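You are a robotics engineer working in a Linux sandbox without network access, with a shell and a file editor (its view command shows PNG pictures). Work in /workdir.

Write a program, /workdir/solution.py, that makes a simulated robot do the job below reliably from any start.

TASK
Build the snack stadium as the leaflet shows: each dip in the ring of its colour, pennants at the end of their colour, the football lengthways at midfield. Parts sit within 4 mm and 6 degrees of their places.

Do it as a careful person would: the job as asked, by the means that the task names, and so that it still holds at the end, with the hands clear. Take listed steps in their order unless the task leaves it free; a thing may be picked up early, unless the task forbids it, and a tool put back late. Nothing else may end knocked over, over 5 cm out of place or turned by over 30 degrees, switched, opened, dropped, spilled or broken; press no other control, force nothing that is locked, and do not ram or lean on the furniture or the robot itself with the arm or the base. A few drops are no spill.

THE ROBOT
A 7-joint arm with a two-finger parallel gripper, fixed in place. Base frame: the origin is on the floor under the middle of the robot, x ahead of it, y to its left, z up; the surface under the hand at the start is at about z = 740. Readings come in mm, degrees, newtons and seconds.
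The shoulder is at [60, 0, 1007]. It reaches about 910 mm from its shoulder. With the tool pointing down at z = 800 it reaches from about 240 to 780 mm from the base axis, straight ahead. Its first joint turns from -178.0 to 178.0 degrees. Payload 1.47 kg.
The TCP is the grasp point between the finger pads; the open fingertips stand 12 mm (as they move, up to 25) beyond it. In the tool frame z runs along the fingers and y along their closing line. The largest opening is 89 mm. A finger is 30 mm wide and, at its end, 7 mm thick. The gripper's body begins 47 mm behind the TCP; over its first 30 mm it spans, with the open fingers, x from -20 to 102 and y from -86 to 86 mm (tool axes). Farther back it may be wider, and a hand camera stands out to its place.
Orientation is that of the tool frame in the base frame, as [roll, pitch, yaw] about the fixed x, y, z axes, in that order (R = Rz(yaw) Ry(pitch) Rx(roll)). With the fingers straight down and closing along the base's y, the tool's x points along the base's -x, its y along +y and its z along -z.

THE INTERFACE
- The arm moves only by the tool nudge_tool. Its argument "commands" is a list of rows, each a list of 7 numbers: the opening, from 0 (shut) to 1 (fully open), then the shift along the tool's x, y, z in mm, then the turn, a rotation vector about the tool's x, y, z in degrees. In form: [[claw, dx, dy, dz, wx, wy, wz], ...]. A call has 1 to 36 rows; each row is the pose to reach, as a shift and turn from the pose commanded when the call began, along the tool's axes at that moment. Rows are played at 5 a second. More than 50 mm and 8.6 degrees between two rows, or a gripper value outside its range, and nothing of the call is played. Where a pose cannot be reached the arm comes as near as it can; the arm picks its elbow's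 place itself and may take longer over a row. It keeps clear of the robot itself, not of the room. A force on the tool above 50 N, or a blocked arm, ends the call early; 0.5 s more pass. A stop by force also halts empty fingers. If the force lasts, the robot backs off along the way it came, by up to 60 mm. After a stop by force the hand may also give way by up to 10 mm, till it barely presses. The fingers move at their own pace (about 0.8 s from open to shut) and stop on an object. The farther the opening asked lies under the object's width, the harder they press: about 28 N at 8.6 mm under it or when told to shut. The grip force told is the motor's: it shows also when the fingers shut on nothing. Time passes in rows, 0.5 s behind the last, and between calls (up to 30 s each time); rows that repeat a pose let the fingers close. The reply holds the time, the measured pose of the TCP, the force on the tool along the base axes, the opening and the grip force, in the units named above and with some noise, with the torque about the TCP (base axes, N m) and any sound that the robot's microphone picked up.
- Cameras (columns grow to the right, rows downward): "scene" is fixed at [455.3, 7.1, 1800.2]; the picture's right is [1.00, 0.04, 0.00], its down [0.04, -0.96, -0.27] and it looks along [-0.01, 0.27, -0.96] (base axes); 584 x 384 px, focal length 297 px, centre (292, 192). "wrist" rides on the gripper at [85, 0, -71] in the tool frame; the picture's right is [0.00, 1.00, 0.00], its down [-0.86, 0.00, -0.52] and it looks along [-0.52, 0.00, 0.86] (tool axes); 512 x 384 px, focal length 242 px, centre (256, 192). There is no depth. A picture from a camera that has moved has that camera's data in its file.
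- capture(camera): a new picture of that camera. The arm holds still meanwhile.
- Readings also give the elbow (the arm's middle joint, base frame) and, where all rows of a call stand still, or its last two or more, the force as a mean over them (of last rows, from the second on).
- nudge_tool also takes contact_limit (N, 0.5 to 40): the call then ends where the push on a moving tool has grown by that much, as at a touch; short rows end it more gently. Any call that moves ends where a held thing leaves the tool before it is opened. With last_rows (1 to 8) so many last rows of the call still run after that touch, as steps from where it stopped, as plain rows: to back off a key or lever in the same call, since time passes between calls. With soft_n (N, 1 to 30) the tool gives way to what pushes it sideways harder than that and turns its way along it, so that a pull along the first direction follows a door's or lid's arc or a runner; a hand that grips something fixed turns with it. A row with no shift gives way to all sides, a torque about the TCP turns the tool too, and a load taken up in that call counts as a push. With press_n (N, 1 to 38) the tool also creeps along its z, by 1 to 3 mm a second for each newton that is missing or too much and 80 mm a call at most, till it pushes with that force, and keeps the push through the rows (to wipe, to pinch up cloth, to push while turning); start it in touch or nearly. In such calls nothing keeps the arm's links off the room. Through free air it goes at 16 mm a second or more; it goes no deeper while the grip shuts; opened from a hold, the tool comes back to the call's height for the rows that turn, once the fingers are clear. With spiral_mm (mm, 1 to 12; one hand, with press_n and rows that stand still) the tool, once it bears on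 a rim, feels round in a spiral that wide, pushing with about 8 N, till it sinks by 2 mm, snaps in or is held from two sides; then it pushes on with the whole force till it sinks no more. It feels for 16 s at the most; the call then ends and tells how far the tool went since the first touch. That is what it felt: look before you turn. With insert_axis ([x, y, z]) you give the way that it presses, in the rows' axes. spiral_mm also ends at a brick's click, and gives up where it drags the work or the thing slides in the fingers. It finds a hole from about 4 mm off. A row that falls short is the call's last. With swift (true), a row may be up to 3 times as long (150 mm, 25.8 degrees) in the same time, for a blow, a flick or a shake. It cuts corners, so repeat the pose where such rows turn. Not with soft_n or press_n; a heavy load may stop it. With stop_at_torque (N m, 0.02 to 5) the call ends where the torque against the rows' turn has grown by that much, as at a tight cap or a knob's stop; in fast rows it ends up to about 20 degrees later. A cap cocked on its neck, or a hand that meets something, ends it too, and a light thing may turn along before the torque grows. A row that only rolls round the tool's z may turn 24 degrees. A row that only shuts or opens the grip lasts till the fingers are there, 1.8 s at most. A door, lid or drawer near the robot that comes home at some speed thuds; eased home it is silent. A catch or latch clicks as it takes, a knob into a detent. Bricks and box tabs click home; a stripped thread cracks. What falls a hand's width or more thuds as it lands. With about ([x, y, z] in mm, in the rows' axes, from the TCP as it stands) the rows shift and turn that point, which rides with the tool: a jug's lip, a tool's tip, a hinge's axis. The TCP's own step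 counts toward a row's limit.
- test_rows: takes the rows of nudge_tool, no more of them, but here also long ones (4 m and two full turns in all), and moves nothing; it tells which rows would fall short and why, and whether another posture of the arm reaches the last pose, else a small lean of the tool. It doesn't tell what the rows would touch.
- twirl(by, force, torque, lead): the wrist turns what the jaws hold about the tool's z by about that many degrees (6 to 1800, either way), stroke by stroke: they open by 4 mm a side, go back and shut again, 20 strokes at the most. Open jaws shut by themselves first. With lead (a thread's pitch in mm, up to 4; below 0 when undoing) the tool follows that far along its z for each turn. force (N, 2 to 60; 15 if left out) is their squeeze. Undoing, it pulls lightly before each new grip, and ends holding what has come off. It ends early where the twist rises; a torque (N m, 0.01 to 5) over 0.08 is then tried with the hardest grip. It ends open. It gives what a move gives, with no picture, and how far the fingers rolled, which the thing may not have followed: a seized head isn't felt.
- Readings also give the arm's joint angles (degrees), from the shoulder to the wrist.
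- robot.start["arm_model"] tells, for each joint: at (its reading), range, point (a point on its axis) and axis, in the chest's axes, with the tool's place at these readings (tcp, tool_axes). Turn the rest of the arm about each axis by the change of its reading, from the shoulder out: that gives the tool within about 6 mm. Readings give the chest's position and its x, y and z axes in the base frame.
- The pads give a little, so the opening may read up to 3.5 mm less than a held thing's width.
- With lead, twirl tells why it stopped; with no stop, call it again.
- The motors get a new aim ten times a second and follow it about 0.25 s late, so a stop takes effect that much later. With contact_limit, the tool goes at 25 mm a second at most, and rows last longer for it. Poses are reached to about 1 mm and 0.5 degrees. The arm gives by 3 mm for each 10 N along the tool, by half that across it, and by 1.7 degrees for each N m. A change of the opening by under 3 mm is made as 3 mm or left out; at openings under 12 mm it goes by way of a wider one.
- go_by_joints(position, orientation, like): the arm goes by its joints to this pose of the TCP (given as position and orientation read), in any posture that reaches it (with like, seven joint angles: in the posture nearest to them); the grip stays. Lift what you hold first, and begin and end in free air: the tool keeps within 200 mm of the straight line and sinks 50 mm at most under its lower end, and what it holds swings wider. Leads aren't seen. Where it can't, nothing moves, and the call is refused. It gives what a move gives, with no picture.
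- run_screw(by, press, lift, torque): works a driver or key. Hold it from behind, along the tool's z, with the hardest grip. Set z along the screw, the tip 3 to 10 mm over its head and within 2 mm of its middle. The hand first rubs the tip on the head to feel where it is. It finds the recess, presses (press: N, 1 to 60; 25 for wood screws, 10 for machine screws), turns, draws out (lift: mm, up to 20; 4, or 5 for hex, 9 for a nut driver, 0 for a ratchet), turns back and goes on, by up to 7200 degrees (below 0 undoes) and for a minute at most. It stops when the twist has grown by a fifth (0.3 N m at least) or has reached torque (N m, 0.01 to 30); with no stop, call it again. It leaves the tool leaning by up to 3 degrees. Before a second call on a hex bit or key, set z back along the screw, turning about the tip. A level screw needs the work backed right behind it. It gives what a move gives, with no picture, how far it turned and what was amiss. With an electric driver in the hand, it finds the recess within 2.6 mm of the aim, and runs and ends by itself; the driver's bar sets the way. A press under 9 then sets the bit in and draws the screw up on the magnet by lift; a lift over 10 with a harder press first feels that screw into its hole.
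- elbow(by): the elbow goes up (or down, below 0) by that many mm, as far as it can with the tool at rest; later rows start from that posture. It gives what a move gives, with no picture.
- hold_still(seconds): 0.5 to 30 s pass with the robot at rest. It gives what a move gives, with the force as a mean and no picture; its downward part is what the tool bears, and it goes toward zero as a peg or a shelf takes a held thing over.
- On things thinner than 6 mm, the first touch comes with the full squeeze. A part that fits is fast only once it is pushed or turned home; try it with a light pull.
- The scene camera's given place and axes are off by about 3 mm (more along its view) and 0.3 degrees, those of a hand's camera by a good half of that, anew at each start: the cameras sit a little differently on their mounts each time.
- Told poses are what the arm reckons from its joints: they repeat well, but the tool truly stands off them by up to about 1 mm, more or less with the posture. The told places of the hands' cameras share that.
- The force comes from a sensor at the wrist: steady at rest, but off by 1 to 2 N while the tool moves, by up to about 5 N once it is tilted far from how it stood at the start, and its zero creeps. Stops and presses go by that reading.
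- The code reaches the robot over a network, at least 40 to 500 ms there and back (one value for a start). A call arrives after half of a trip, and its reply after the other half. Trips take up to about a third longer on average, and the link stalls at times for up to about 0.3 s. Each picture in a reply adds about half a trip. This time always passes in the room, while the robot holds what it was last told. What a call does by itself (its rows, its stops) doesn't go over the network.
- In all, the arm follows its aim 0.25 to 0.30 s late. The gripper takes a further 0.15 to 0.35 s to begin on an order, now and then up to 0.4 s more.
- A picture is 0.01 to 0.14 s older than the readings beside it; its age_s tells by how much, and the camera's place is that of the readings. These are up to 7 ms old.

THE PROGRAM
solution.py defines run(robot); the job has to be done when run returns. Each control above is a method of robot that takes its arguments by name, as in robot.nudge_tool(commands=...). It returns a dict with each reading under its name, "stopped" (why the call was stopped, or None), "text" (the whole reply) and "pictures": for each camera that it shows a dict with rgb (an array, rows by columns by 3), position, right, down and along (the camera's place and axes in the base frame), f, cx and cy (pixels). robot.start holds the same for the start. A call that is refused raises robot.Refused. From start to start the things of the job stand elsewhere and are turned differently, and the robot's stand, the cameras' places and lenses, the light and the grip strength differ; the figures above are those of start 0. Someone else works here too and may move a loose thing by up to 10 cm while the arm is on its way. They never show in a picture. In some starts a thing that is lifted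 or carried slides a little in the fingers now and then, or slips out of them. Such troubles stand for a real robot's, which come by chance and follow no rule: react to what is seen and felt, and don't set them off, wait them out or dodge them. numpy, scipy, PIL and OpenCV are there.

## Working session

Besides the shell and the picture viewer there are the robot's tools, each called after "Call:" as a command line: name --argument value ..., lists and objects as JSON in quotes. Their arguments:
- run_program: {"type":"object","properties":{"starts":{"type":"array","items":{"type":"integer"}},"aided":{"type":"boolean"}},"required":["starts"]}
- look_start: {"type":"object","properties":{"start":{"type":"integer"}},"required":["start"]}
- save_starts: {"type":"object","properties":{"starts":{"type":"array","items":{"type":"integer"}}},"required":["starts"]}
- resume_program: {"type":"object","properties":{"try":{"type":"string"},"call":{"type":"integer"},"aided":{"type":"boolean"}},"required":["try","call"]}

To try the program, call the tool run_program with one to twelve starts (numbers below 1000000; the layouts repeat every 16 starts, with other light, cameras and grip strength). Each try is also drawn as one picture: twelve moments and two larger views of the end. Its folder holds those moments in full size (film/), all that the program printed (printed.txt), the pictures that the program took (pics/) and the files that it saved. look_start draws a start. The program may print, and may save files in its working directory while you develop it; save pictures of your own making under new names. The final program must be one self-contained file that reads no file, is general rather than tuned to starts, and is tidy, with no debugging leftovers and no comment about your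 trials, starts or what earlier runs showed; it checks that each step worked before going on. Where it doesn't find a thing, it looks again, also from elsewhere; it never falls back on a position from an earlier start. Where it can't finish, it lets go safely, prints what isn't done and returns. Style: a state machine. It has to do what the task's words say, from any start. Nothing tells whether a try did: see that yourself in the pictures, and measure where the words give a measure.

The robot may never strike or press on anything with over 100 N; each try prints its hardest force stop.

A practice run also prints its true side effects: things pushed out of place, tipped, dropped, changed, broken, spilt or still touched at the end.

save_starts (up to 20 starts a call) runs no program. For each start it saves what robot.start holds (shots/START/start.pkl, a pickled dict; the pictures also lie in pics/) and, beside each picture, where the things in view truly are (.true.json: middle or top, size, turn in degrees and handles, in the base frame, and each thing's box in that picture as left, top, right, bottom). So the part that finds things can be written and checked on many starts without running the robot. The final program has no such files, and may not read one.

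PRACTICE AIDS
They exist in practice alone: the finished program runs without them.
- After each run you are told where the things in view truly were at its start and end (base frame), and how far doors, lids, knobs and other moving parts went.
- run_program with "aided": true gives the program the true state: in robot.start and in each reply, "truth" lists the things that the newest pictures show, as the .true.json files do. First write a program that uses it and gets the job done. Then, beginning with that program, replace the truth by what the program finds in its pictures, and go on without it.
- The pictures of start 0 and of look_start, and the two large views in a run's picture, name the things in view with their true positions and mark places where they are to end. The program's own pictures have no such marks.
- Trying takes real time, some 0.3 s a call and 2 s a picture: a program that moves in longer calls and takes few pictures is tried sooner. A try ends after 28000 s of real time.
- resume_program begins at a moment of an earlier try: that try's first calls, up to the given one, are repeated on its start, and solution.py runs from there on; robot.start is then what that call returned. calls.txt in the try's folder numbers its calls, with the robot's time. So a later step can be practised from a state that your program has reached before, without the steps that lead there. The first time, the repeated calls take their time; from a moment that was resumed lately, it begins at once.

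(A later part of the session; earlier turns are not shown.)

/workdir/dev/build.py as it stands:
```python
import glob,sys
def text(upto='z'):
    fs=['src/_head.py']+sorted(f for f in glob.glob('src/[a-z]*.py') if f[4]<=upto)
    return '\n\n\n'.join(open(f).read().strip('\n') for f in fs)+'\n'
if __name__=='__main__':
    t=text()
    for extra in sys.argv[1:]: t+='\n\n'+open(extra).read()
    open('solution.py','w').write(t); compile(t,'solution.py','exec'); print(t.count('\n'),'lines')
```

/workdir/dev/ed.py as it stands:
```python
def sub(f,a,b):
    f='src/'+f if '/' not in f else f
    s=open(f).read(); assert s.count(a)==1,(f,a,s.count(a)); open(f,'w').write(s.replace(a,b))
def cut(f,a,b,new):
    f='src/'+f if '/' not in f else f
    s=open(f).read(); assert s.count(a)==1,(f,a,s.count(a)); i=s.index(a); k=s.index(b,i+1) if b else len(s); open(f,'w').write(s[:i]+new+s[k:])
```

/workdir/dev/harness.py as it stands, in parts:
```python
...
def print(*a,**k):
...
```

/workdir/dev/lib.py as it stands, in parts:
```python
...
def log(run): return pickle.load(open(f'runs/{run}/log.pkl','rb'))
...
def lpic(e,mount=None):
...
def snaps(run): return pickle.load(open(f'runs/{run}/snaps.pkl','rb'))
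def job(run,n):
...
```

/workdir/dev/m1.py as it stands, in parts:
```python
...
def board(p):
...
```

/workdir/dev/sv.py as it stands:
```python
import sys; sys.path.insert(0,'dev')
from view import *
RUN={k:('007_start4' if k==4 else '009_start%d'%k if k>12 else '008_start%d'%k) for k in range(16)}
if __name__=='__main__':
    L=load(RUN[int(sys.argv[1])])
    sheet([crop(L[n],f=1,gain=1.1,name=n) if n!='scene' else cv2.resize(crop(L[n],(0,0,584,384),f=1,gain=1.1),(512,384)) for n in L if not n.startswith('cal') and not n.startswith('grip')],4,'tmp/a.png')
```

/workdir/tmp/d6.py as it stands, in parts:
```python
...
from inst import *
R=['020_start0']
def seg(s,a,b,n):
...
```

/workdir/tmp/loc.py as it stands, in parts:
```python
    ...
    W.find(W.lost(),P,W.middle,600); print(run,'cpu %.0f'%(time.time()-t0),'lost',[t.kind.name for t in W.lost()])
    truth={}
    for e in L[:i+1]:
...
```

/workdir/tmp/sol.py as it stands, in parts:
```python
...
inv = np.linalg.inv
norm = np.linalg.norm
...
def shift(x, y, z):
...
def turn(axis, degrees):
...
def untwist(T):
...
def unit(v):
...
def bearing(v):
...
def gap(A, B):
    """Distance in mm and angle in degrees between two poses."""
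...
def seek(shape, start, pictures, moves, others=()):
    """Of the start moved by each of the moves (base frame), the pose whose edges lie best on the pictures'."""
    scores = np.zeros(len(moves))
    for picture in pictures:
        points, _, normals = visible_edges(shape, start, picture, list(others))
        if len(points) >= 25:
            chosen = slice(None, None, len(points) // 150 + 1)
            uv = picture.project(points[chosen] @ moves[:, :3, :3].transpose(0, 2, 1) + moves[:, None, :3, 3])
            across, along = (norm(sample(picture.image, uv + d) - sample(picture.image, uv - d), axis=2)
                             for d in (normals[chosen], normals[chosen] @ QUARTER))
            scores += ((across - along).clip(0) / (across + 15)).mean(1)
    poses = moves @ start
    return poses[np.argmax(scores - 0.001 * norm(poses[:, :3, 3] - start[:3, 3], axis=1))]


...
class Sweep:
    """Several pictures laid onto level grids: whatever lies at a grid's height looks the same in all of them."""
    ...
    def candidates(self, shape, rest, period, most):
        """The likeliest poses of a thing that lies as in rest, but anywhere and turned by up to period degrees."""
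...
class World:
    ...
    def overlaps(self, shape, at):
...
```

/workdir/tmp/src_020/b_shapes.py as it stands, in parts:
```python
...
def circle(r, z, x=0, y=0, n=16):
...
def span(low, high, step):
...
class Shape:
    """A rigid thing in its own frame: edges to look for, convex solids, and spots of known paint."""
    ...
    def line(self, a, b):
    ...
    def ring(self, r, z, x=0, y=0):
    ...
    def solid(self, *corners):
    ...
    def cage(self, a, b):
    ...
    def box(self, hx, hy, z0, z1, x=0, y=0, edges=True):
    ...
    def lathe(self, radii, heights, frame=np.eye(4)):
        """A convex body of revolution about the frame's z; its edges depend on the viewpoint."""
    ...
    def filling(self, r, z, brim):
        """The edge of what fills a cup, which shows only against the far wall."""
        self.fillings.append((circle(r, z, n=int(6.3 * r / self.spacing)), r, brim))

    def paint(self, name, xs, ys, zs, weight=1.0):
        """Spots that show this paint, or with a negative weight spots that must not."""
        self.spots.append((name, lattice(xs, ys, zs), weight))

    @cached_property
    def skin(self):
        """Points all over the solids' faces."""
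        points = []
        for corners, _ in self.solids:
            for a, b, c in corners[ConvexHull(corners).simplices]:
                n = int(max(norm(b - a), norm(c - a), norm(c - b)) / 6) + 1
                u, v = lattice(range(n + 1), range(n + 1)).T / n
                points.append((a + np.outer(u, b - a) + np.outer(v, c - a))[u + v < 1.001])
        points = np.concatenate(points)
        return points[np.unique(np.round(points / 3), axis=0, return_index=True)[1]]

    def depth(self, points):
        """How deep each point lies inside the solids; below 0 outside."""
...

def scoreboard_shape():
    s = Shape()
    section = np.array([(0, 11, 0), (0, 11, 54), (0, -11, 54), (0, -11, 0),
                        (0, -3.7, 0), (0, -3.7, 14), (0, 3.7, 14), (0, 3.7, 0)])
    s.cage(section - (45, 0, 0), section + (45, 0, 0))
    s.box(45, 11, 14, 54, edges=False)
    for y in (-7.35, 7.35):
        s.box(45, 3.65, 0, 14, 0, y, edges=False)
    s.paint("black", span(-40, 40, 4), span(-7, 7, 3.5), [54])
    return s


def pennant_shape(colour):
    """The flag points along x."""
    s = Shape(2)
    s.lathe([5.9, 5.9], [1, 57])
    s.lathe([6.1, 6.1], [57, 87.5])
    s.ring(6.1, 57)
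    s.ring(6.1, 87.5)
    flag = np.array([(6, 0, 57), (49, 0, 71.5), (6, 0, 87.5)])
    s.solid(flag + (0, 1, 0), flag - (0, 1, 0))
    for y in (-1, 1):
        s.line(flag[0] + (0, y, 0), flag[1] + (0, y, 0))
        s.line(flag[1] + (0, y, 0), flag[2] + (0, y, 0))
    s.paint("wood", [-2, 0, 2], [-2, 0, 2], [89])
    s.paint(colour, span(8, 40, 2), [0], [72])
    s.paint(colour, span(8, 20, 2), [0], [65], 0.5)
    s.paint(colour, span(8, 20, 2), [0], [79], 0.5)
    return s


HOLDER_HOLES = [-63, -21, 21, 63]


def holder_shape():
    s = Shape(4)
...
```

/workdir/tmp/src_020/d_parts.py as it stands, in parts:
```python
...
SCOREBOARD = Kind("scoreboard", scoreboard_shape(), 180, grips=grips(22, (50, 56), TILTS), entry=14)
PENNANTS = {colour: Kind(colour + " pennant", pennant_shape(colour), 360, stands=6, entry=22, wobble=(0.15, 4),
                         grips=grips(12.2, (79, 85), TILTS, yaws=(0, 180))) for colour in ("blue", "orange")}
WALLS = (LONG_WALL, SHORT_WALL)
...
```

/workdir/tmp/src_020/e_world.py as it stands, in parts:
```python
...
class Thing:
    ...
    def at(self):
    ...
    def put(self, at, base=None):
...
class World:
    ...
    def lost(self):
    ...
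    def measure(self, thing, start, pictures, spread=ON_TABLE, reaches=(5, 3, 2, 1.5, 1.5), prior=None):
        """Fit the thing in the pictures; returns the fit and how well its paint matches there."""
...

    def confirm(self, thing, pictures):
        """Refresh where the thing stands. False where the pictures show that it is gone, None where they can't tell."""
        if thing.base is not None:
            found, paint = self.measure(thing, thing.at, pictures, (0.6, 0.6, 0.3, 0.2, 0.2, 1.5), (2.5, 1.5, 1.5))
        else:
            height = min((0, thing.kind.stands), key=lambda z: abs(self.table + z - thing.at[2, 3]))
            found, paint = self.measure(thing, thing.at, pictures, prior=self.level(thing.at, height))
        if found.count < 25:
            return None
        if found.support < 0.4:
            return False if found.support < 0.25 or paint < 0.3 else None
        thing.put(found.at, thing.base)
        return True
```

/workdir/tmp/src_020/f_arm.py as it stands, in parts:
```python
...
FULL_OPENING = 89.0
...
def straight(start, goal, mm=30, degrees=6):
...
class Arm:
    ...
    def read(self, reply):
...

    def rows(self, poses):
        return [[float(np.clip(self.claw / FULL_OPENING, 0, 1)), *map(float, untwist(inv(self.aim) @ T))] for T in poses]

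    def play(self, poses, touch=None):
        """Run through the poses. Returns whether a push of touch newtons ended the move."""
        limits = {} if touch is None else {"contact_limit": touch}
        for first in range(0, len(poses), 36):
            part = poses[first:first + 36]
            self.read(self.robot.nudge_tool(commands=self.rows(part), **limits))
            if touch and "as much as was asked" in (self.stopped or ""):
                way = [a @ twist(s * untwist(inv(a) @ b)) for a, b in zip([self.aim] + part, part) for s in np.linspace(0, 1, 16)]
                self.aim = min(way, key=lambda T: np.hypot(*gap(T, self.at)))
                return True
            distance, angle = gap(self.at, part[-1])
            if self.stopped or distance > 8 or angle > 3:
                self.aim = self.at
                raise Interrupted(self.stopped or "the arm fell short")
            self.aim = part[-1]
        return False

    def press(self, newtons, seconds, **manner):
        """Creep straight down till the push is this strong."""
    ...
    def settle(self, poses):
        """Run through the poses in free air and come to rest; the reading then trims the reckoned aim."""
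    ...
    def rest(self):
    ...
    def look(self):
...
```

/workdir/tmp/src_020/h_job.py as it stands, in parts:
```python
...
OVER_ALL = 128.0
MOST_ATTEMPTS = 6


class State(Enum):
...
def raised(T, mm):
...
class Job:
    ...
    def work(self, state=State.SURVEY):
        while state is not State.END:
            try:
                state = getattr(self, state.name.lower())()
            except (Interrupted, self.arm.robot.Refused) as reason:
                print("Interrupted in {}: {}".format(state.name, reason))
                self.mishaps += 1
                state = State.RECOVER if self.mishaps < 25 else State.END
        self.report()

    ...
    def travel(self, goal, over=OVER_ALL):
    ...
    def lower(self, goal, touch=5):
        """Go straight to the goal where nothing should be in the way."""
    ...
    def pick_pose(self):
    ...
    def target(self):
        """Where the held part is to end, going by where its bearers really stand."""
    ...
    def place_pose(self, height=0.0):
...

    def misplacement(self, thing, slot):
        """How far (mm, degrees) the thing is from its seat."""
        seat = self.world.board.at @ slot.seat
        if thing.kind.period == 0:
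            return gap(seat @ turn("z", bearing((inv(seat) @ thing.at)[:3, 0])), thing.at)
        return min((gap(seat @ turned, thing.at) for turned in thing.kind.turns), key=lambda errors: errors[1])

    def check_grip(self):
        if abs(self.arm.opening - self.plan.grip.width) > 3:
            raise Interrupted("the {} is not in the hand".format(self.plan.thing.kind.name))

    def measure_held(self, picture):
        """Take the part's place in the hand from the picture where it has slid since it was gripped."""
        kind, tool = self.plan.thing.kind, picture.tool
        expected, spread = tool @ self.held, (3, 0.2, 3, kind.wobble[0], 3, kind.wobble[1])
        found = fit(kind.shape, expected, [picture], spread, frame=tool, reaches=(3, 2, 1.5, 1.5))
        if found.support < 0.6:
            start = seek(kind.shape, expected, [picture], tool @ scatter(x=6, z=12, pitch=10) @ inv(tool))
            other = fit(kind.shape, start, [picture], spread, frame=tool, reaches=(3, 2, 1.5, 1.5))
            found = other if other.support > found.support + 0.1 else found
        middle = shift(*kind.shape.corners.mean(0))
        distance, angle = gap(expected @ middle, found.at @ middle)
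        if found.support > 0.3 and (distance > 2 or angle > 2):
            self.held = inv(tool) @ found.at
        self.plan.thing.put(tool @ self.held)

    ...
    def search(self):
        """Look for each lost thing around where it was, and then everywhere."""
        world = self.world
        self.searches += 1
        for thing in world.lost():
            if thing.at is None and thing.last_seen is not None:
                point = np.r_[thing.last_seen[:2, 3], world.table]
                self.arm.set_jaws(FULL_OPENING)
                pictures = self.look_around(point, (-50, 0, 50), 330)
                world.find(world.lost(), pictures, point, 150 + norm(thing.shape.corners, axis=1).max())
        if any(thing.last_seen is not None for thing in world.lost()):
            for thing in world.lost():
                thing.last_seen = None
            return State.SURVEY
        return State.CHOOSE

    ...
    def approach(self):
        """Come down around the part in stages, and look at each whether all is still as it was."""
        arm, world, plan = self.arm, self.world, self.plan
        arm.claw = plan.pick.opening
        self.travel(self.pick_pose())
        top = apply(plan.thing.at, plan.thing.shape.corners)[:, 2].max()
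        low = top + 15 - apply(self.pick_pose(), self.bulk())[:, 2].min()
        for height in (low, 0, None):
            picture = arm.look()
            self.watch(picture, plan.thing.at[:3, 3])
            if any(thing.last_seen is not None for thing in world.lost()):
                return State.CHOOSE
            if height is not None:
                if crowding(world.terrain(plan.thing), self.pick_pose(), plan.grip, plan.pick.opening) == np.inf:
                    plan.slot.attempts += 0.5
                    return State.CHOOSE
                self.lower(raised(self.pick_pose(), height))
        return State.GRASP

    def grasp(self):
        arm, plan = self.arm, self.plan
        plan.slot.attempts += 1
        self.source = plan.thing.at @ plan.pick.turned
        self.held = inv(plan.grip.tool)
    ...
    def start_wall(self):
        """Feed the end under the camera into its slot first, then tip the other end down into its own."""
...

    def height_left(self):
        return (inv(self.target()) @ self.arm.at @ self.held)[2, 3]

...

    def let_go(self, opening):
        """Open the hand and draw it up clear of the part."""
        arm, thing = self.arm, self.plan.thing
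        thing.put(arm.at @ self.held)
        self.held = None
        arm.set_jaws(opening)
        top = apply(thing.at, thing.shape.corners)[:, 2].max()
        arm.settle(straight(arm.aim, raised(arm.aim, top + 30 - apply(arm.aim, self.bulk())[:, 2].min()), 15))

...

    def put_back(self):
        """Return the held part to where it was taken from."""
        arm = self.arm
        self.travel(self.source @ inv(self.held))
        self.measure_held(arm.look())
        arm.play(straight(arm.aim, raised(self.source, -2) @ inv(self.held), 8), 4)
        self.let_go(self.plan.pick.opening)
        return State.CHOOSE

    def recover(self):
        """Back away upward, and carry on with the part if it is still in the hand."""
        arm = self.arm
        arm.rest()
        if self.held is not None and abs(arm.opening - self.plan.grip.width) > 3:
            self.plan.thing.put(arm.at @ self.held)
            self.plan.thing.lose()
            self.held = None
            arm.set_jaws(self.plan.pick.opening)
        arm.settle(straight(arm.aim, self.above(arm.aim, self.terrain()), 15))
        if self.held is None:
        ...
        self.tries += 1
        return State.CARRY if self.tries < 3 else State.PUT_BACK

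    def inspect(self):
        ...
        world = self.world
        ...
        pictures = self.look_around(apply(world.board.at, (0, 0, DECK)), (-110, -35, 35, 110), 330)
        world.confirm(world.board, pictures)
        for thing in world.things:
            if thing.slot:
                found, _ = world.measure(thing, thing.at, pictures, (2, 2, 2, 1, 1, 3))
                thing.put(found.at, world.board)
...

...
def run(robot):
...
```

```bash
cd /workdir; PYTHONPATH=dev python - <<'E'
from ed import *
cut('b_shapes.py','def scoreboard_shape','HOLDER_HOLES','''def scoreboard_shape():
    s = Shape()
    section = np.array([(0, 10.7, 0), (0, 10.7, 54), (0, -10.7, 54), (0, -10.7, 0),
                        (0, -3.6, 0), (0, -3.6, 13.6), (0, 3.6, 13.6), (0, 3.6, 0)])
    s.cage(section - (44.6, 0, 0), section + (44.6, 0, 0))
    s.box(44.6, 10.7, 13.6, 54, edges=False)
    for y in (-7.15, 7.15):
        s.box(44.6, 3.55, 0, 13.6, 0, y, edges=False)
    s.paint("black", span(-40, 40, 4), span(-7, 7, 3.5), [54])
    return s


def pennant_shape(colour):
    """The flag points along x."""
    s = Shape(2)
    s.lathe([5.85, 5.85], [1, 54.6])
    s.lathe([6.05, 6.05], [54.6, 86.9])
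    for r, z in ((5.85, 0.5), (6.05, 54.6), (6.05, 86.9), (4.2, 89.6)):
        s.ring(r, z)
    s.solid(circle(5.8, 86.9, n=8), circle(4.2, 89.6, n=8))
    flag = np.array([(6, 0, 56.3), (48.8, 0, 70.2), (6, 0, 84.7)])
    s.solid(flag + (0, 1, 0), flag - (0, 1, 0))
    for y in (-1, 1):
        s.line(flag[0] + (0, y, 0), flag[1] + (0, y, 0))
        s.line(flag[1] + (0, y, 0), flag[2] + (0, y, 0))
    s.paint("wood", [-2, 0, 2], [-2, 0, 2], [89])
    s.paint(colour, span(8, 40, 2), [0], [70])
    s.paint(colour, span(8, 20, 2), [0], [64], 0.5)
    s.paint(colour, span(8, 20, 2), [0], [77], 0.5)
    return s


''')
sub('b_shapes.py','HOLDER_HOLES = [-63, -21, 21, 63]\n\n\n','')
sub('d_parts.py','stands=6, entry=22,','stands=6, entry=23,')

cut('f_arm.py','    def rows(self','            self.read(self.robot.nudge_tool(commands=self.rows(part)','''    def rows(self, poses):
        """The poses as rows from the aim; their rotation vectors run on smoothly past a half turn."""
        steps = [np.zeros(6)]
        for T in poses:
            step = untwist(inv(self.aim) @ T)
            other = np.r_[step[:3], step[3:] - 360 * unit(step[3:])]
            steps.append(min(step, other, key=lambda option: norm(option - steps[-1])))
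        return [[float(np.clip(self.claw / FULL_OPENING, 0, 1)), *step.tolist()] for step in steps[1:]]

    def play(self, poses, touch=None):
        """Run through the poses. Returns whether a push of touch newtons ended the move."""
        limits = {} if touch is None else {"contact_limit": touch}
        while poses:
            count = next((i for i, T in enumerate(poses[:36]) if i and gap(self.aim, T)[1] > 165), 36)
            part, poses = poses[:count], poses[count:]
''')

sub('h_job.py','''                state = State.RECOVER if self.mishaps < 25 else State.END
''','''                state = State.RECOVER if self.mishaps < MOST_MISHAPS + 5 else State.END
''')
sub('h_job.py','MOST_ATTEMPTS = 6\n','MOST_ATTEMPTS = 6\nMOST_MISHAPS = 20\n')
sub('h_job.py','''        if any(thing.last_seen is not None for thing in world.lost()):
            return State.SEARCH if''','''        if self.mishaps >= MOST_MISHAPS:
            return State.FINISH
        if any(thing.last_seen is not None for thing in world.lost()):
            return State.SEARCH if''')
sub('h_job.py','''                self.lower(raised(self.pick_pose(), height))
        return State.GRASP
''','''                self.lower(raised(self.pick_pose(), height))
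        distance, angle = gap(arm.at, self.pick_pose())
        if distance > 4 or angle > 5:
            plan.slot.attempts += 0.5
            return State.CHOOSE
        return State.GRASP
''')
cut('h_job.py','    def height_left','    def let_go','''    def height_over(self, seat):
        return (inv(seat) @ self.arm.at @ self.held)[2, 3]

    def press_home(self, seat, entry):
        """Press the part down with a yielding hand; where it stands on a rim, feel round for the hole."""
        for newtons in (8, 12, 20):
            self.arm.press(newtons, 1.5 + self.height_over(seat) / 14, soft_n=1)
            self.check_grip()
            if self.height_over(seat) > entry - 4:
                self.arm.press(10, 2, spiral_mm=4)
                self.check_grip()
            if self.height_over(seat) < 1.5:
                break

    def insert(self):
        """Put the part into its seat; where it won't go in, lift it and aim anew."""
        arm, kind, seat = self.arm, self.plan.thing.kind, self.target()
        self.tries += 1
        if kind.entry < 10:
            arm.play(straight(arm.aim, self.place_pose(-2), 6), kind.press)
            arm.rest()
            self.check_grip()
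        else:
            if self.height_over(seat) > kind.entry and kind in WALLS:
                self.start_wall()
            elif self.height_over(seat) > kind.entry:
                arm.settle(straight(arm.aim, self.place_pose(kind.entry + 3), 5))
            self.press_home(seat, kind.entry)
        if self.height_over(seat) < max(2.5, kind.entry - 6):
            return State.RELEASE
        if arm.play(straight(arm.aim, self.place_pose(kind.entry + 15), 8), touch=5 + arm.force[2].clip(0)):
            return State.RELEASE
        return State.ALIGN if self.tries < 3 else State.PUT_BACK

''')
cut('h_job.py','    def put_back','    def recover','''    def put_back(self):
        """Return the held part to where it was taken from."""
        arm = self.arm
        self.travel(self.source @ inv(self.held))
        self.measure_held(arm.look())
        arm.settle(straight(arm.aim, raised(self.source, 40) @ inv(self.held), 15))
        arm.play(straight(arm.aim, raised(self.source, -3) @ inv(self.held), 8), 4)
        if self.height_over(self.source) > 5:
            self.press_home(self.source, self.height_over(self.source))
        self.let_go(self.plan.pick.opening)
        return State.CHOOSE

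''')
sub('h_job.py',"        return State.CARRY if self.tries < 3 else State.PUT_BACK","        return State.CARRY if self.tries < 3 and self.mishaps < MOST_MISHAPS else State.PUT_BACK")
sub('h_job.py','''        world.confirm(world.board, pictures)
        for thing in world.things:
            if thing.slot:''','''        for picture in pictures:
            world.anchor(picture)
        for thing in world.things:
            if thing.slot:''')
sub('e_world.py','''    def confirm(self''','''    def anchor(self, picture):
        """Correct the picture's camera pose by where the board shows in it."""
        found, _ = self.measure(self.board, self.board.at, [picture], (2, 2, 2, 0.3, 0.3, 0.5))
        if found.support > 0.5:
            picture.camera = self.board.at @ inv(found.at) @ picture.camera

    def confirm(self''')
E
cat > tmp/t10.py <<'E'
import sys; sys.path.insert(0,'dev')
from lib import *
n=max(k for k,v in snaps('020_start0').items() if v['state']=='inspect'); j=job('020_start0',n); W=j.world; L=log('020_start0'); P=[lpic(e) for e in L[51:55]]
for p in P: W.anchor(p)
for t in W.things:
    if t.slot:
        f,_=W.measure(t,t.at,P,(2,2,2,1,1,3)); t.put(f.at,W.board); print(t.kind.name,round(f.support,2),np.round(j.misplacement(t,t.slot),1),(inv(W.board.at@t.slot.seat)@t.at)[:3,3])
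E
python tmp/t10.py; cat > tmp/pf.py <<'E'
import cProfile,pstats,sys
sys.argv=['','015_start2']
cProfile.run(open('tmp/loc.py').read(),'tmp/prof'); pstats.Stats('tmp/prof').sort_stats('cumtime').print_stats(18)
E
python tmp/pf.py | tail -26 | cut -c1-150
```

```text
long wall 0.97 [1.5 0.4] [0.18 0.18 1.47]
long wall 0.92 [3.5 2.4] [0.14 3.2  1.41]
short wall 0.95 [2.5 0.2] [-0.1   1.92 -1.53]
short wall 0.95 [2.  0.3] [-0.02 -1.62 -1.18]
goal post 0.84 [1.  0.6] [ 0.9   0.32 -0.06]
goal post 0.75 [0.6 0.7] [-0.11  0.55 -0.02]
scoreboard 0.94 [2.2 0.3] [-1.54  1.55  0.19]
blue pennant 0.83 [1.4 0.4] [-0.05 -1.31 -0.48]
orange pennant 0.78 [0.5 0.2] [ 0.19 -0.12 -0.43]
orange pennant 0.83 [0.7 0.6] [ 0.4   0.56 -0.28]
blue pennant 0.76 [0.7 0.4] [ 0.67  0.04 -0.27]
tower 0.83 [0.6 0.1] [-0.54 -0.09  0.09]
tower 0.76 [1.6 0.7] [-1.03  0.75 -1.  ]
tower 0.76 [1.4 0.6] [ 0.95  0.49 -0.86]
tower 0.82 [1.1 0.4] [ 0.81 -0.32 -0.66]
football 0.96 [2.6 0.8] [1.81 1.13 1.56]
red dip 0.68 [0.5 0.3] [ 0.45 -0.07 -0.21]
green dip 0.71 [1.2 0.3] [ 0.    1.13 -0.26]
yellow dip 0.75 [0.4 0.1] [ 0.03  0.27 -0.34]
white dip 0.82 [1.4 0.8] [0.77 1.03 0.61]
         55939858 function calls (55920121 primitive calls) in 95.850 seconds

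   Ordered by: cumulative time
   List reduced from 2654 to 18 due to restriction <18>

   ncalls  tottime  percall  cumtime  percall filename:lineno(function)
    525/1    0.007    0.000   95.858   95.858 {built-in method builtins.exec}
        1    0.004    0.004   84.209   84.209 /workdir/tmp/sol.py:806(find)
      107    0.011    0.000   43.121    0.403 /workdir/tmp/sol.py:796(measure)
    57435   12.825    0.000   41.399    0.001 /workdir/tmp/sol.py:425(hidden)
       15    0.039    0.003   39.317    2.621 /workdir/tmp/sol.py:596(candidates)
      154    0.421    0.003   29.804    0.194 /workdir/tmp/sol.py:496(fit)
    11120    0.580    0.000   27.707    0.002 /workdir/tmp/sol.py:441(visible_edges)
     1153    3.642    0.003   25.492    0.022 /workdir/tmp/sol.py:569(level)
17378/16658    0.258    0.000   23.289    0.001 {built-in method builtins.sum}
  1969780   22.808    0.000   22.808    0.000 {method 'reduce' of 'numpy.ufunc' objects}
      575    0.257    0.000   20.162    0.035 /workdir/tmp/sol.py:545(paint_match)
       45    0.006    0.000   18.000    0.400 /workdir/tmp/sol.py:585(painted)
    15934    0.019    0.000   15.817    0.001 {method 'sum' of 'numpy.ndarray' objects}
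     1491    0.053    0.000   14.180    0.010 /workdir/tmp/sol.py:613(<genexpr>)
17235/14895    0.010    0.000   12.259    0.001 {built-in method builtins.max}
      468    0.001    0.000   12.198    0.026 /workdir/tmp/sol.py:821(<lambda>)
     3113    0.053    0.000   11.959    0.004 /workdir/tmp/sol.py:589(correlate)
```

```bash
cd /workdir; PYTHONPATH=dev python - <<'E'
from ed import *
cut('h_job.py','    def misplacement','    def check_grip','''    def misplacement(self, thing, slot):
        """How far (mm, degrees) the thing's middle is from where it should be."""
        seat, middle = self.world.board.at @ slot.seat, thing.shape.middle
        turns = thing.kind.turns if thing.kind.period else [turn("z", bearing((inv(seat) @ thing.at)[:3, 0]))]
        return min((gap(seat @ turned @ middle, thing.at @ middle) for turned in turns), key=lambda errors: errors[1])

''')
sub('h_job.py','''        middle = shift(*kind.shape.corners.mean(0))
        distance, angle = gap(expected @ middle, found.at @ middle)
''','''        distance, angle = gap(expected @ kind.shape.middle, found.at @ kind.shape.middle)
''')
sub('b_shapes.py','''    @cached_property
    def skin''','''    @cached_property
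    def middle(self):
        return shift(0, 0, self.corners[:, 2].max() / 2)

    @cached_property
    def skin''')
sub('h_job.py',"(2, 2, 2, 1, 1, 3))","(2, 2, 1, 0.3, 0.3, 3))")
E
python tmp/t10.py | head -4; python - <<'E'
import sys; sys.path.insert(0,'dev')
from lib import *
for r in ('015_start0','015_start1'):
    for i,e in enumerate(log(r)):
        t={x['name']:x for x in e['truth'] or []}
        f=[x for n,x in t.items() if 'football' in n]
        if f and 'stadium field' in t and e['state']=='verify': b=t['stadium field']; print(r,i,f[0]['centre'],f[0]['yaw'],f[0]['size'],b['centre'],b['yaw'])
E
cat > tmp/stop2.py <<'E'
_STOP=lambda j,name: _ST['t']>1700
E
python dev/build.py dev/harness.py tmp/stop2.py
```

```text
long wall 0.97 [1.5 0.4] [0.18 0.18 1.47]
long wall 0.92 [2.4 2.4] [0.14 3.2  1.41]
short wall 0.95 [2.4 0.2] [-0.1   1.92 -1.53]
short wall 0.95 [1.9 0.3] [-0.02 -1.62 -1.18]
1590 lines
```

Call:
run_program --starts '[4,5,6,7,8,9]' --aided true

```text
start 4: the program ran to its end; ended at 1018 s after 481 calls; force stops 0; side effects: none; picture: runs/021_start4/film.png
truly, at the start (base frame, mm): stadium field middle [427.0, -68.0, 761.0], turned -89.0 degrees; corner tower middle [304.0, 145.0, 778.0], turned -96.0 degrees; corner tower middle [598.0, 215.0, 778.0], turned -97.0 degrees; corner tower middle [428.0, 189.0, 778.0], turned -147.0 degrees; corner tower middle [617.0, -38.0, 778.0], turned -159.0 degrees; long stadium wall middle [417.0, 249.0, 777.0], turned 0.0 degrees; long stadium wall middle [417.0, 289.0, 777.0], turned 0.0 degrees; short stadium wall middle [417.0, 329.0, 777.0], turned 0.0 degrees; short stadium wall middle [417.0, 369.0, 777.0], turned 0.0 degrees; salsa dip middle [436.0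, -287.0, 758.0], turned -92.0 degrees; guacamole dip middle [319.0, -289.0, 758.0], turned 93.0 degrees; queso dip middle [383.0, -360.0, 758.0], turned -92.0 degrees; sour cream dip middle [292.0, -372.0, 758.0], turned 10.0 degrees; goal post middle [628.0, -376.0, 792.0], turned -146.0 degrees; goal post middle [600.0, -252.0, 792.0], turned 156.0 degrees; scoreboard middle [449.0, -391.0, 767.0], turned -85.0 degrees
truly, at the end (base frame, mm): stadium field middle [427.0, -68.0, 761.0], turned -89.0 degrees; corner tower middle [315.0, 81.0, 789.0], turned -89.0 degrees; corner tower middle [319.0, -219.0, 789.0], turned -89.0 degrees; corner tower middle [535.0, 83.0, 789.0], turned -179.0 degrees; corner tower middle [539.0, -216.0, 789.0], turned -179.0 degrees; long stadium wall middle [317.0, -70.0, 781.0], turned -89.0 degrees; long stadium wall middle [537.0, -67.0, 781.0], turned -89.0 degrees; short stadium wall middle [425.0, 82.0, 781.0], turned 1.0 degrees; short stadium wall middle [428.0, -218.0, 781.0], turned 1.0 degrees; salsa dip middle [500.0, -6.0, 770.0], turned -15.0 degrees; guacamole dip middle [502.0, -129.0, 770.0], turned 140.0 degrees; queso dip middle [352.0, -8.0, 770.0], turned -58.0 degrees; sour cream dip middle [354.0, -131.0, 770.0], turned 40.0 degrees; goal post middle [428.0, -180.0, 804.0], turned -89.0 degrees; goal post middle [426.0, 45.0, 804.0], turned -89.0 degrees; scoreboard middle [537.0, -67.0, 823.0], turned -89.0 degrees
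The snack stadium is built.

start 5: the program did not end by itself; ended at 89 s after 34 calls; force stops 0; side effects: none; picture: runs/021_start5/film.png
truly, at the start (base frame, mm): stadium field middle [308.0, 364.0, 761.0], turned -45.0 degrees; corner tower middle [44.0, 457.0, 778.0], turned 93.0 degrees; corner tower middle [115.0, 489.0, 778.0], turned -43.0 degrees; corner tower middle [220.0, 574.0, 778.0], turned 120.0 degrees; corner tower middle [345.0, 587.0, 778.0], turned -77.0 degrees; long stadium wall middle [143.0, 632.0, 777.0], turned 43.0 degrees; long stadium wall middle [116.0, 661.0, 777.0], turned 43.0 degrees; short stadium wall middle [89.0, 690.0, 777.0], turned 43.0 degrees; short stadium wall middle [61.0, 719.0, 777.0], turned 43.0 degrees; salsa dip middle [458.0, 193.0, 758.0], turned 21.0 degrees; guacamole dip middle [381.0, 133.0, 758.0], turned -35.0 degrees; queso dip middle [558.0, 133.0, 758.0], turned 38.0 degrees; sour cream dip middle [495.0, 82.0, 758.0], turned -75.0 degrees; goal post middle [449.0, 485.0, 792.0], turned 10.0 degrees; goal post middle [569.0, 371.0, 792.0], turned 137.0 degrees; scoreboard middle [655.0, 80.0, 767.0], turned -30.0 degrees
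truly, at the end (base frame, mm): stadium field middle [308.0, 364.0, 761.0], turned -45.0 degrees; corner tower middle [44.0, 457.0, 778.0], turned 93.0 degrees; corner tower middle [115.0, 489.0, 778.0], turned -43.0 degrees; corner tower middle [220.0, 574.0, 778.0], turned 120.0 degrees; corner tower middle [345.0, 587.0, 778.0], turned -77.0 degrees; long stadium wall middle [143.0, 632.0, 777.0], turned 43.0 degrees; long stadium wall middle [116.0, 661.0, 777.0], turned 43.0 degrees; short stadium wall middle [89.0, 690.0, 777.0], turned 43.0 degrees; short stadium wall middle [61.0, 719.0, 777.0], turned 43.0 degrees; salsa dip middle [458.0, 193.0, 758.0], turned 21.0 degrees; guacamole dip middle [381.0, 133.0, 758.0], turned -35.0 degrees; queso dip middle [558.0, 133.0, 758.0], turned 38.0 degrees; sour cream dip middle [495.0, 82.0, 758.0], turned -75.0 degrees; goal post middle [449.0, 485.0, 792.0], turned 10.0 degrees; goal post middle [569.0, 371.0, 792.0], turned 137.0 degrees; scoreboard middle [655.0, 80.0, 767.0], turned -30.0 degrees

start 6: the program did not end by itself; ended at 79 s after 34 calls; force stops 0; side effects: none; picture: runs/021_start6/film.png
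truly, at the start (base frame, mm): stadium field middle [449.0, 364.0, 761.0], turned -45.0 degrees; corner tower middle [54.0, 574.0, 778.0], turned 52.0 degrees; corner tower middle [257.0, 483.0, 778.0], turned 130.0 degrees; corner tower middle [494.0, 610.0, 778.0], turned 171.0 degrees; corner tower middle [330.0, 554.0, 778.0], turned 1.0 degrees; long stadium wall middle [256.0, 572.0, 777.0], turned 42.0 degrees; long stadium wall middle [229.0, 601.0, 777.0], turned 42.0 degrees; short stadium wall middle [202.0, 631.0, 777.0], turned 42.0 degrees; short stadium wall middle [175.0, 660.0, 777.0], turned 42.0 degrees; salsa dip middle [602.0, 172.0, 758.0], turned -44.0 degrees; guacamole dip middle [456.0, 92.0, 758.0], turned -74.0 degrees; queso dip middle [642.0, 99.0, 758.0], turned -32.0 degrees; sour cream dip middle [548.0, 65.0, 758.0], turned -49.0 degrees; goal post middle [831.0, 299.0, 792.0], turned 158.0 degrees; goal post middle [679.0, 306.0, 792.0], turned 136.0 degrees; scoreboard middle [665.0, 186.0, 767.0], turned -46.0 degrees
truly, at the end (base frame, mm): stadium field middle [449.0, 364.0, 761.0], turned -45.0 degrees; corner tower middle [54.0, 574.0, 778.0], turned 52.0 degrees; corner tower middle [257.0, 483.0, 778.0], turned 130.0 degrees; corner tower middle [494.0, 610.0, 778.0], turned 171.0 degrees; corner tower middle [330.0, 554.0, 778.0], turned 1.0 degrees; long stadium wall middle [256.0, 572.0, 777.0], turned 42.0 degrees; long stadium wall middle [229.0, 601.0, 777.0], turned 42.0 degrees; short stadium wall middle [202.0, 631.0, 777.0], turned 42.0 degrees; short stadium wall middle [175.0, 660.0, 777.0], turned 42.0 degrees; salsa dip middle [602.0, 172.0, 758.0], turned -44.0 degrees; guacamole dip middle [456.0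, 92.0, 758.0], turned -74.0 degrees; queso dip middle [642.0, 99.0, 758.0], turned -32.0 degrees; sour cream dip middle [548.0, 65.0, 758.0], turned -49.0 degrees; goal post middle [831.0, 299.0, 792.0], turned 158.0 degrees; goal post middle [679.0, 306.0, 792.0], turned 136.0 degrees; scoreboard middle [665.0, 186.0, 767.0], turned -46.0 degrees

start 7: the program ran to its end; ended at 946 s after 410 calls; force stops 0; side effects: none; picture: runs/021_start7/film.png
truly, at the start (base frame, mm): stadium field middle [548.0, 92.0, 761.0], turned -170.0 degrees; corner tower middle [436.0, 324.0, 778.0], turned -58.0 degrees; corner tower middle [621.0, 300.0, 778.0], turned 41.0 degrees; corner tower middle [512.0, 290.0, 778.0], turned -115.0 degrees; corner tower middle [383.0, 419.0, 778.0], turned 138.0 degrees; long stadium wall middle [566.0, 375.0, 777.0], turned 2.0 degrees; long stadium wall middle [564.0, 415.0, 777.0], turned 2.0 degrees; short stadium wall middle [563.0, 455.0, 777.0], turned 2.0 degrees; short stadium wall middle [562.0, 495.0, 777.0], turned 2.0 degrees; salsa dip middle [487.0, -128.0, 758.0], turned -76.0 degrees; guacamole dip middle [394.0, -122.0, 758.0], turned 0.0 degrees; queso dip middle [493.0, -260.0, 758.0], turned -106.0 degrees; sour cream dip middle [414.0, -238.0, 758.0], turned -162.0 degrees; goal post middle [604.0, -107.0, 792.0], turned -98.0 degrees; goal post middle [690.0, -150.0, 792.0], turned -43.0 degrees; scoreboard middle [829.0, -185.0, 767.0], turned 179.0 degrees
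truly, at the end (base frame, mm): stadium field middle [548.0, 92.0, 761.0], turned -170.0 degrees; corner tower middle [420.0, -43.0, 789.0], turned -170.0 degrees; corner tower middle [716.0, 10.0, 790.0], turned 10.0 degrees; corner tower middle [677.0, 227.0, 789.0], turned -170.0 degrees; corner tower middle [381.0, 174.0, 789.0], turned 10.0 degrees; long stadium wall middle [568.0, -16.0, 781.0], turned 10.0 degrees; long stadium wall middle [528.0, 200.0, 781.0], turned 10.0 degrees; short stadium wall middle [400.0, 70.0, 817.0], turned 100.0 degrees; short stadium wall middle [696.0, 120.0, 817.0], turned 100.0 degrees; salsa dip middle [623.0, 30.0, 770.0], turned -51.0 degrees; guacamole dip middle [500.0, 8.0, 770.0], turned 11.0 degrees; queso dip middle [597.0, 176.0, 770.0], turned -51.0 degrees; sour cream dip middle [474.0, 154.0, 770.0], turned -105.0 degrees; goal post middle [438.0, 72.0, 804.0], turned 10.0 degrees; goal post middle [660.0, 112.0, 804.0], turned 10.0 degrees; scoreboard middle [829.0, -185.0, 767.0], turned 179.0 degrees
Interrupted in RELEASE: the arm fell short
Interrupted in RELEASE: the arm fell short
Interrupted in RELEASE: the arm fell short
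Not done: the short wall at (150, 0) on the board
Not done: the short wall at (-150, 0) on the board
Not done: the scoreboard at (0, 110) on the board
Not done: the blue pennant at (-150, 110) on the board
Not done: the orange pennant at (150, 110) on the board
Not done: the orange pennant at (150, -110) on the board
Not done: the blue pennant at (-150, -110) on the board

start 8: the program ran to its end; ended at 954 s after 474 calls; force stops 0; side effects: none; picture: runs/021_start8/film.png
truly, at the start (base frame, mm): stadium field middle [335.0, 340.0, 761.0], turned -41.0 degrees; corner tower middle [91.0, 405.0, 778.0], turned 97.0 degrees; corner tower middle [166.0, 481.0, 778.0], turned -52.0 degrees; corner tower middle [360.0, 594.0, 778.0], turned -94.0 degrees; corner tower middle [469.0, 486.0, 778.0], turned 100.0 degrees; long stadium wall middle [161.0, 568.0, 777.0], turned 37.0 degrees; long stadium wall middle [137.0, 600.0, 777.0], turned 37.0 degrees; short stadium wall middle [113.0, 632.0, 777.0], turned 37.0 degrees; short stadium wall middle [89.0, 664.0, 777.0], turned 37.0 degrees; salsa dip middle [501.0, 160.0, 758.0], turned 105.0 degrees; guacamole dip middle [400.0, 61.0, 758.0], turned -74.0 degrees; queso dip middle [545.0, 74.0, 758.0], turned -44.0 degrees; sour cream dip middle [455.0, -3.0, 758.0], turned -127.0 degrees; goal post middle [567.0, 244.0, 792.0], turned 5.0 degrees; goal post middle [658.0, 321.0, 792.0], turned -82.0 degrees; scoreboard middle [627.0, 153.0, 767.0], turned -59.0 degrees
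truly, at the end (base frame, mm): stadium field middle [335.0, 340.0, 761.0], turned -41.0 degrees; corner tower middle [520.0, 323.0, 789.0], turned 49.0 degrees; corner tower middle [295.0, 522.0, 789.0], turned -41.0 degrees; corner tower middle [149.0, 357.0, 789.0], turned -132.0 degrees; corner tower middle [374.0, 158.0, 789.0], turned 139.0 degrees; long stadium wall middle [253.0, 264.0, 819.0], turned 139.0 degrees; long stadium wall middle [137.0, 600.0, 777.0], turned 37.0 degrees; short stadium wall middle [113.0, 632.0, 777.0], turned 37.0 degrees; short stadium wall middle [89.0, 664.0, 777.0], turned 37.0 degrees; salsa dip middle [337.0, 436.0, 770.0], turned 155.0 degrees; guacamole dip middle [430.0, 355.0, 770.0], turned -34.0 degrees; queso dip middle [239.0, 326.0, 770.0], turned 7.0 degrees; sour cream dip middle [332.0, 244.0, 770.0], turned -76.0 degrees; goal post middle [419.0, 265.0, 804.0], turned -41.0 degrees; goal post middle [250.0, 415.0, 804.0], turned -41.0 degrees; scoreboard middle [627.0, 153.0, 767.0], turned -59.0 degrees
Interrupted in RELEASE: the arm fell short
Interrupted in APPROACH: something is in the way
Interrupted in APPROACH: something is in the way
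Interrupted in APPROACH: something is in the way
Interrupted in APPROACH: something is in the way
Interrupted in APPROACH: something is in the way
Interrupted in APPROACH: something is in the way
Interrupted in APPROACH: something is in the way
Interrupted in APPROACH: something is in the way
Interrupted in APPROACH: something is in the way
Interrupted in APPROACH: something is in the way
Interrupted in APPROACH: something is in the way
Interrupted in APPROACH: something is in the way
Interrupted in APPROACH: something is in the way
Interrupted in APPROACH: something is in the way
Interrupted in APPROACH: something is in the way
Interrupted in APPROACH: something is in the way
Interrupted in APPROACH: something is in the way
Interrupted in APPROACH: something is in the way
Interrupted in APPROACH: something is in the way
Not done: the long wall at (0, 110) on the board
Not done: the long wall at (0, -110) on the board
Not done: the short wall at (150, 0) on the board
Not done: the short wall at (-150, 0) on the board
Not done: the scoreboard at (0, 110) on the board
Not done: the blue pennant at (-150, 110) on the board
Not done: the orange pennant at (150, 110) on the board
Not done: the orange pennant at (150, -110) on the board
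Not done: the blue pennant at (-150, -110) on the board

start 9: the program ran to its end; ended at 390 s after 155 calls; force stops 0; side effects: none; picture: runs/021_start9/film.png
truly, at the start (base frame, mm): stadium field middle [405.0, 21.0, 761.0], turned -90.0 degrees; corner tower middle [320.0, 259.0, 778.0], turned -164.0 degrees; corner tower middle [410.0, 261.0, 778.0], turned 5.0 degrees; corner tower middle [665.0, 293.0, 778.0], turned -77.0 degrees; corner tower middle [573.0, 236.0, 778.0], turned -124.0 degrees; long stadium wall middle [395.0, 335.0, 777.0], turned -10.0 degrees; long stadium wall middle [401.0, 375.0, 777.0], turned -10.0 degrees; short stadium wall middle [408.0, 414.0, 777.0], turned -10.0 degrees; short stadium wall middle [415.0, 453.0, 777.0], turned -10.0 degrees; salsa dip middle [376.0, -197.0, 758.0], turned -96.0 degrees; guacamole dip middle [303.0, -193.0, 758.0], turned -87.0 degrees; queso dip middle [383.0, -267.0, 758.0], turned -1.0 degrees; sour cream dip middle [277.0, -282.0, 758.0], turned -95.0 degrees; goal post middle [591.0, -41.0, 792.0], turned 113.0 degrees; goal post middle [619.0, -267.0, 792.0], turned 80.0 degrees; scoreboard middle [598.0, -137.0, 767.0], turned -91.0 degrees
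truly, at the end (base frame, mm): stadium field middle [405.0, 21.0, 761.0], turned -90.0 degrees; corner tower middle [320.0, 259.0, 778.0], turned -164.0 degrees; corner tower middle [410.0, 261.0, 778.0], turned 5.0 degrees; corner tower middle [665.0, 293.0, 778.0], turned -77.0 degrees; corner tower middle [573.0, 236.0, 778.0], turned -124.0 degrees; long stadium wall middle [395.0, 335.0, 777.0], turned -10.0 degrees; long stadium wall middle [401.0, 375.0, 777.0], turned -10.0 degrees; short stadium wall middle [408.0, 414.0, 777.0], turned -10.0 degrees; short stadium wall middle [415.0, 453.0, 777.0], turned -10.0 degrees; salsa dip middle [479.0, 83.0, 770.0], turned -36.0 degrees; guacamole dip middle [332.0, -206.0, 758.0], turned 31.0 degrees; queso dip middle [330.0, 81.0, 770.0], turned 95.0 degrees; sour cream dip middle [331.0, -43.0, 770.0], turned -63.0 degrees; goal post middle [591.0, -41.0, 792.0], turned 113.0 degrees; goal post middle [619.0, -267.0, 792.0], turned 80.0 degrees; scoreboard middle [598.0, -137.0, 767.0], turned -91.0 degrees
Interrupted in CARRY: stopped in row 6: the held thing left the tool; the commanded pose is now the measured one
Not done: the green dip at (62, 74) on the board
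Not done: the goal post at (-113, 0) on the board
Not done: the goal post at (113, 0) on the board
Not done: the football at (0, 0) on the board
Not done: the tower at (-150, 110) on the board
Not done: the tower at (150, 110) on the board
Not done: the tower at (150, -110) on the board
Not done: the tower at (-150, -110) on the board
Not done: the long wall at (0, 110) on the board
Not done: the long wall at (0, -110) on the board
Not done: the short wall at (150, 0) on the board
Not done: the short wall at (-150, 0) on the board
Not done: the scoreboard at (0, 110) on the board
Not done: the blue pennant at (-150, 110) on the board
Not done: the orange pennant at (150, 110) on the board
Not done: the orange pennant at (150, -110) on the board
Not done: the blue pennant at (-150, -110) on the board
```

```bash
cd /workdir; free -m; cat /sys/fs/cgroup/memory.max /sys/fs/cgroup/memory.events /sys/fs/cgroup/memory.peak 2>&1; ls runs/021_start5; cat runs/021_start5/printed.txt | tail; tail -4 runs/021_start5/debug.txt runs/021_start6/debug.txt; /usr/bin/time -v python tmp/loc.py 015_start2 2>&1 | grep -E "Maximum res|cpu" || python - <<'E'
import resource,sys
sys.argv=['','015_start2']
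exec(open('tmp/loc.py').read().replace("    truth={}","    print('maxrss',resource.getrusage(0).ru_maxrss/1e3); break\n    truth={}"))
E
```

```text
               total        used        free      shared  buff/cache   available
Mem:            3984         274        3793          13          80        3710
Swap:              0           0           0
cat: /sys/fs/cgroup/memory.max: No such file or directory
cat: /sys/fs/cgroup/memory.events: No such file or directory
cat: /sys/fs/cgroup/memory.peak: No such file or directory
calls.txt
debug.txt
film
film.png
pics
printed.txt
solution.py
015_start2 cpu 70 lost []
maxrss 1030.34tail: option used in invalid context -- 4
```

```bash
cd /workdir; grep -n "!! Interrupted" runs/021_start9/debug.txt; t=$(grep "!! Interrupted" runs/021_start9/debug.txt | awk '{print int($1)}'); sed -e 's/mean force: \[[^]]*\]\( | \)\?//' runs/021_start9/debug.txt | awk -v a=$((t-22)) '$1>=a' | grep -v 'Not done' | cut -c1-210 | head -70
```

```text
145: 311.5 !! Interrupted in CARRY: stopped in row 6: the held thing left the tool; the commanded pose is now the measured one
 292.9    pic 39 call 112
 292.9      fit green dip s0.75 p0.76 n192 [-0.13  0.25 -0.17 -0.01 -0.01 -0.26]
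 299.4    pic 40 call 115
 299.4      fit green dip s0.74 p0.61 n194 [-0.29 -0.2   0.09 -0.    0.   -1.14]
 304.1    pic 41 call 118
 304.1      fit green dip s0.78 p0.46 n195 [ 0.    0.12  0.2   0.04  0.06 -0.49]
 304.1 GRASP call 118
 307.2    c119 4  z778.9 F[0.0, -0.1, 0.3] M[0.03, -0.01, -0.01] w49.6 g19 
 309.5    c120 5 co5 z808.9 F[-0.1, -0.2, -0.9] M[0.03, -0.01, 0.0] w49.6 g18 
 309.5 CARRY call 120
 311.5    c121 21  z904.7 F[0.2, -0.2, 0.1] M[0.02, 0.03, 0.01] w44.5 g0 stopped in row 6: the held thing left the tool; the commanded pose is now the measured one
 311.5 !! Interrupted in CARRY: stopped in row 6: the held thing left the tool; the commanded pose is now the measured one
 311.5 RECOVER call 121
 317.2 CHOOSE call 124
 317.2 SEARCH call 124
 323.3    pic 42 call 127
 328.1    pic 43 call 129
 332.9    pic 44 call 131
 332.9    lost ['green dip'] cpu 0.2
 332.9 SURVEY call 131
 340.8    pic 45 call 134
 344.5    pic 46 call 136
 348.3    pic 47 call 138
 352.0    pic 48 call 140
 356.0    pic 49 call 142
 360.2    pic 50 call 144
 364.2    pic 51 call 146
 368.1    pic 52 call 148
 372.1    pic 53 call 150
 376.1    pic 54 call 152
 380.4    pic 55 call 154
 380.4    lost ['green dip'] cpu 0.6
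 380.4 LOCATE call 154
 380.4    lost ['green dip'] cpu 7.1
 380.4 CHOOSE call 154
 380.4 FINISH call 154
```

```bash
cd /workdir; rm -f tmp/o.png; python tmp/v.py 021_start9 41 42 43 44; python - <<'E'
import sys; sys.path.insert(0,'dev')
from lib import *
j=job('021_start9',124); t=j.plan.thing; print(t.at,t.last_seen[:3,3]); L=log('021_start9')
for i in (41,42,43): print([(x['name'],x['centre'],x['tilt']) for x in L[i]['truth'] if 'guac' in x['name']])
W=j.world; P=[lpic(L[i]) for i in (42,43,44)]; point=np.r_[t.last_seen[:2,3],W.table]
S=Sweep(P,point,190,2)
for sc,T in S.candidates(t.shape,shift(0,0,W.table),0,6): f,p=W.measure(t,T,P); print(sc,T[:3,3],W.overlaps(t.shape,T),f.support,p)
E
```

```text
None [ 301.18 -280.96  866.07]
[('guacamole dip', [292.0, -287.0, 758.0], 0)]
[('guacamole dip', [332.0, -206.0, 758.0], 180)]
[('guacamole dip', [332.0, -206.0, 758.0], 180)]
```

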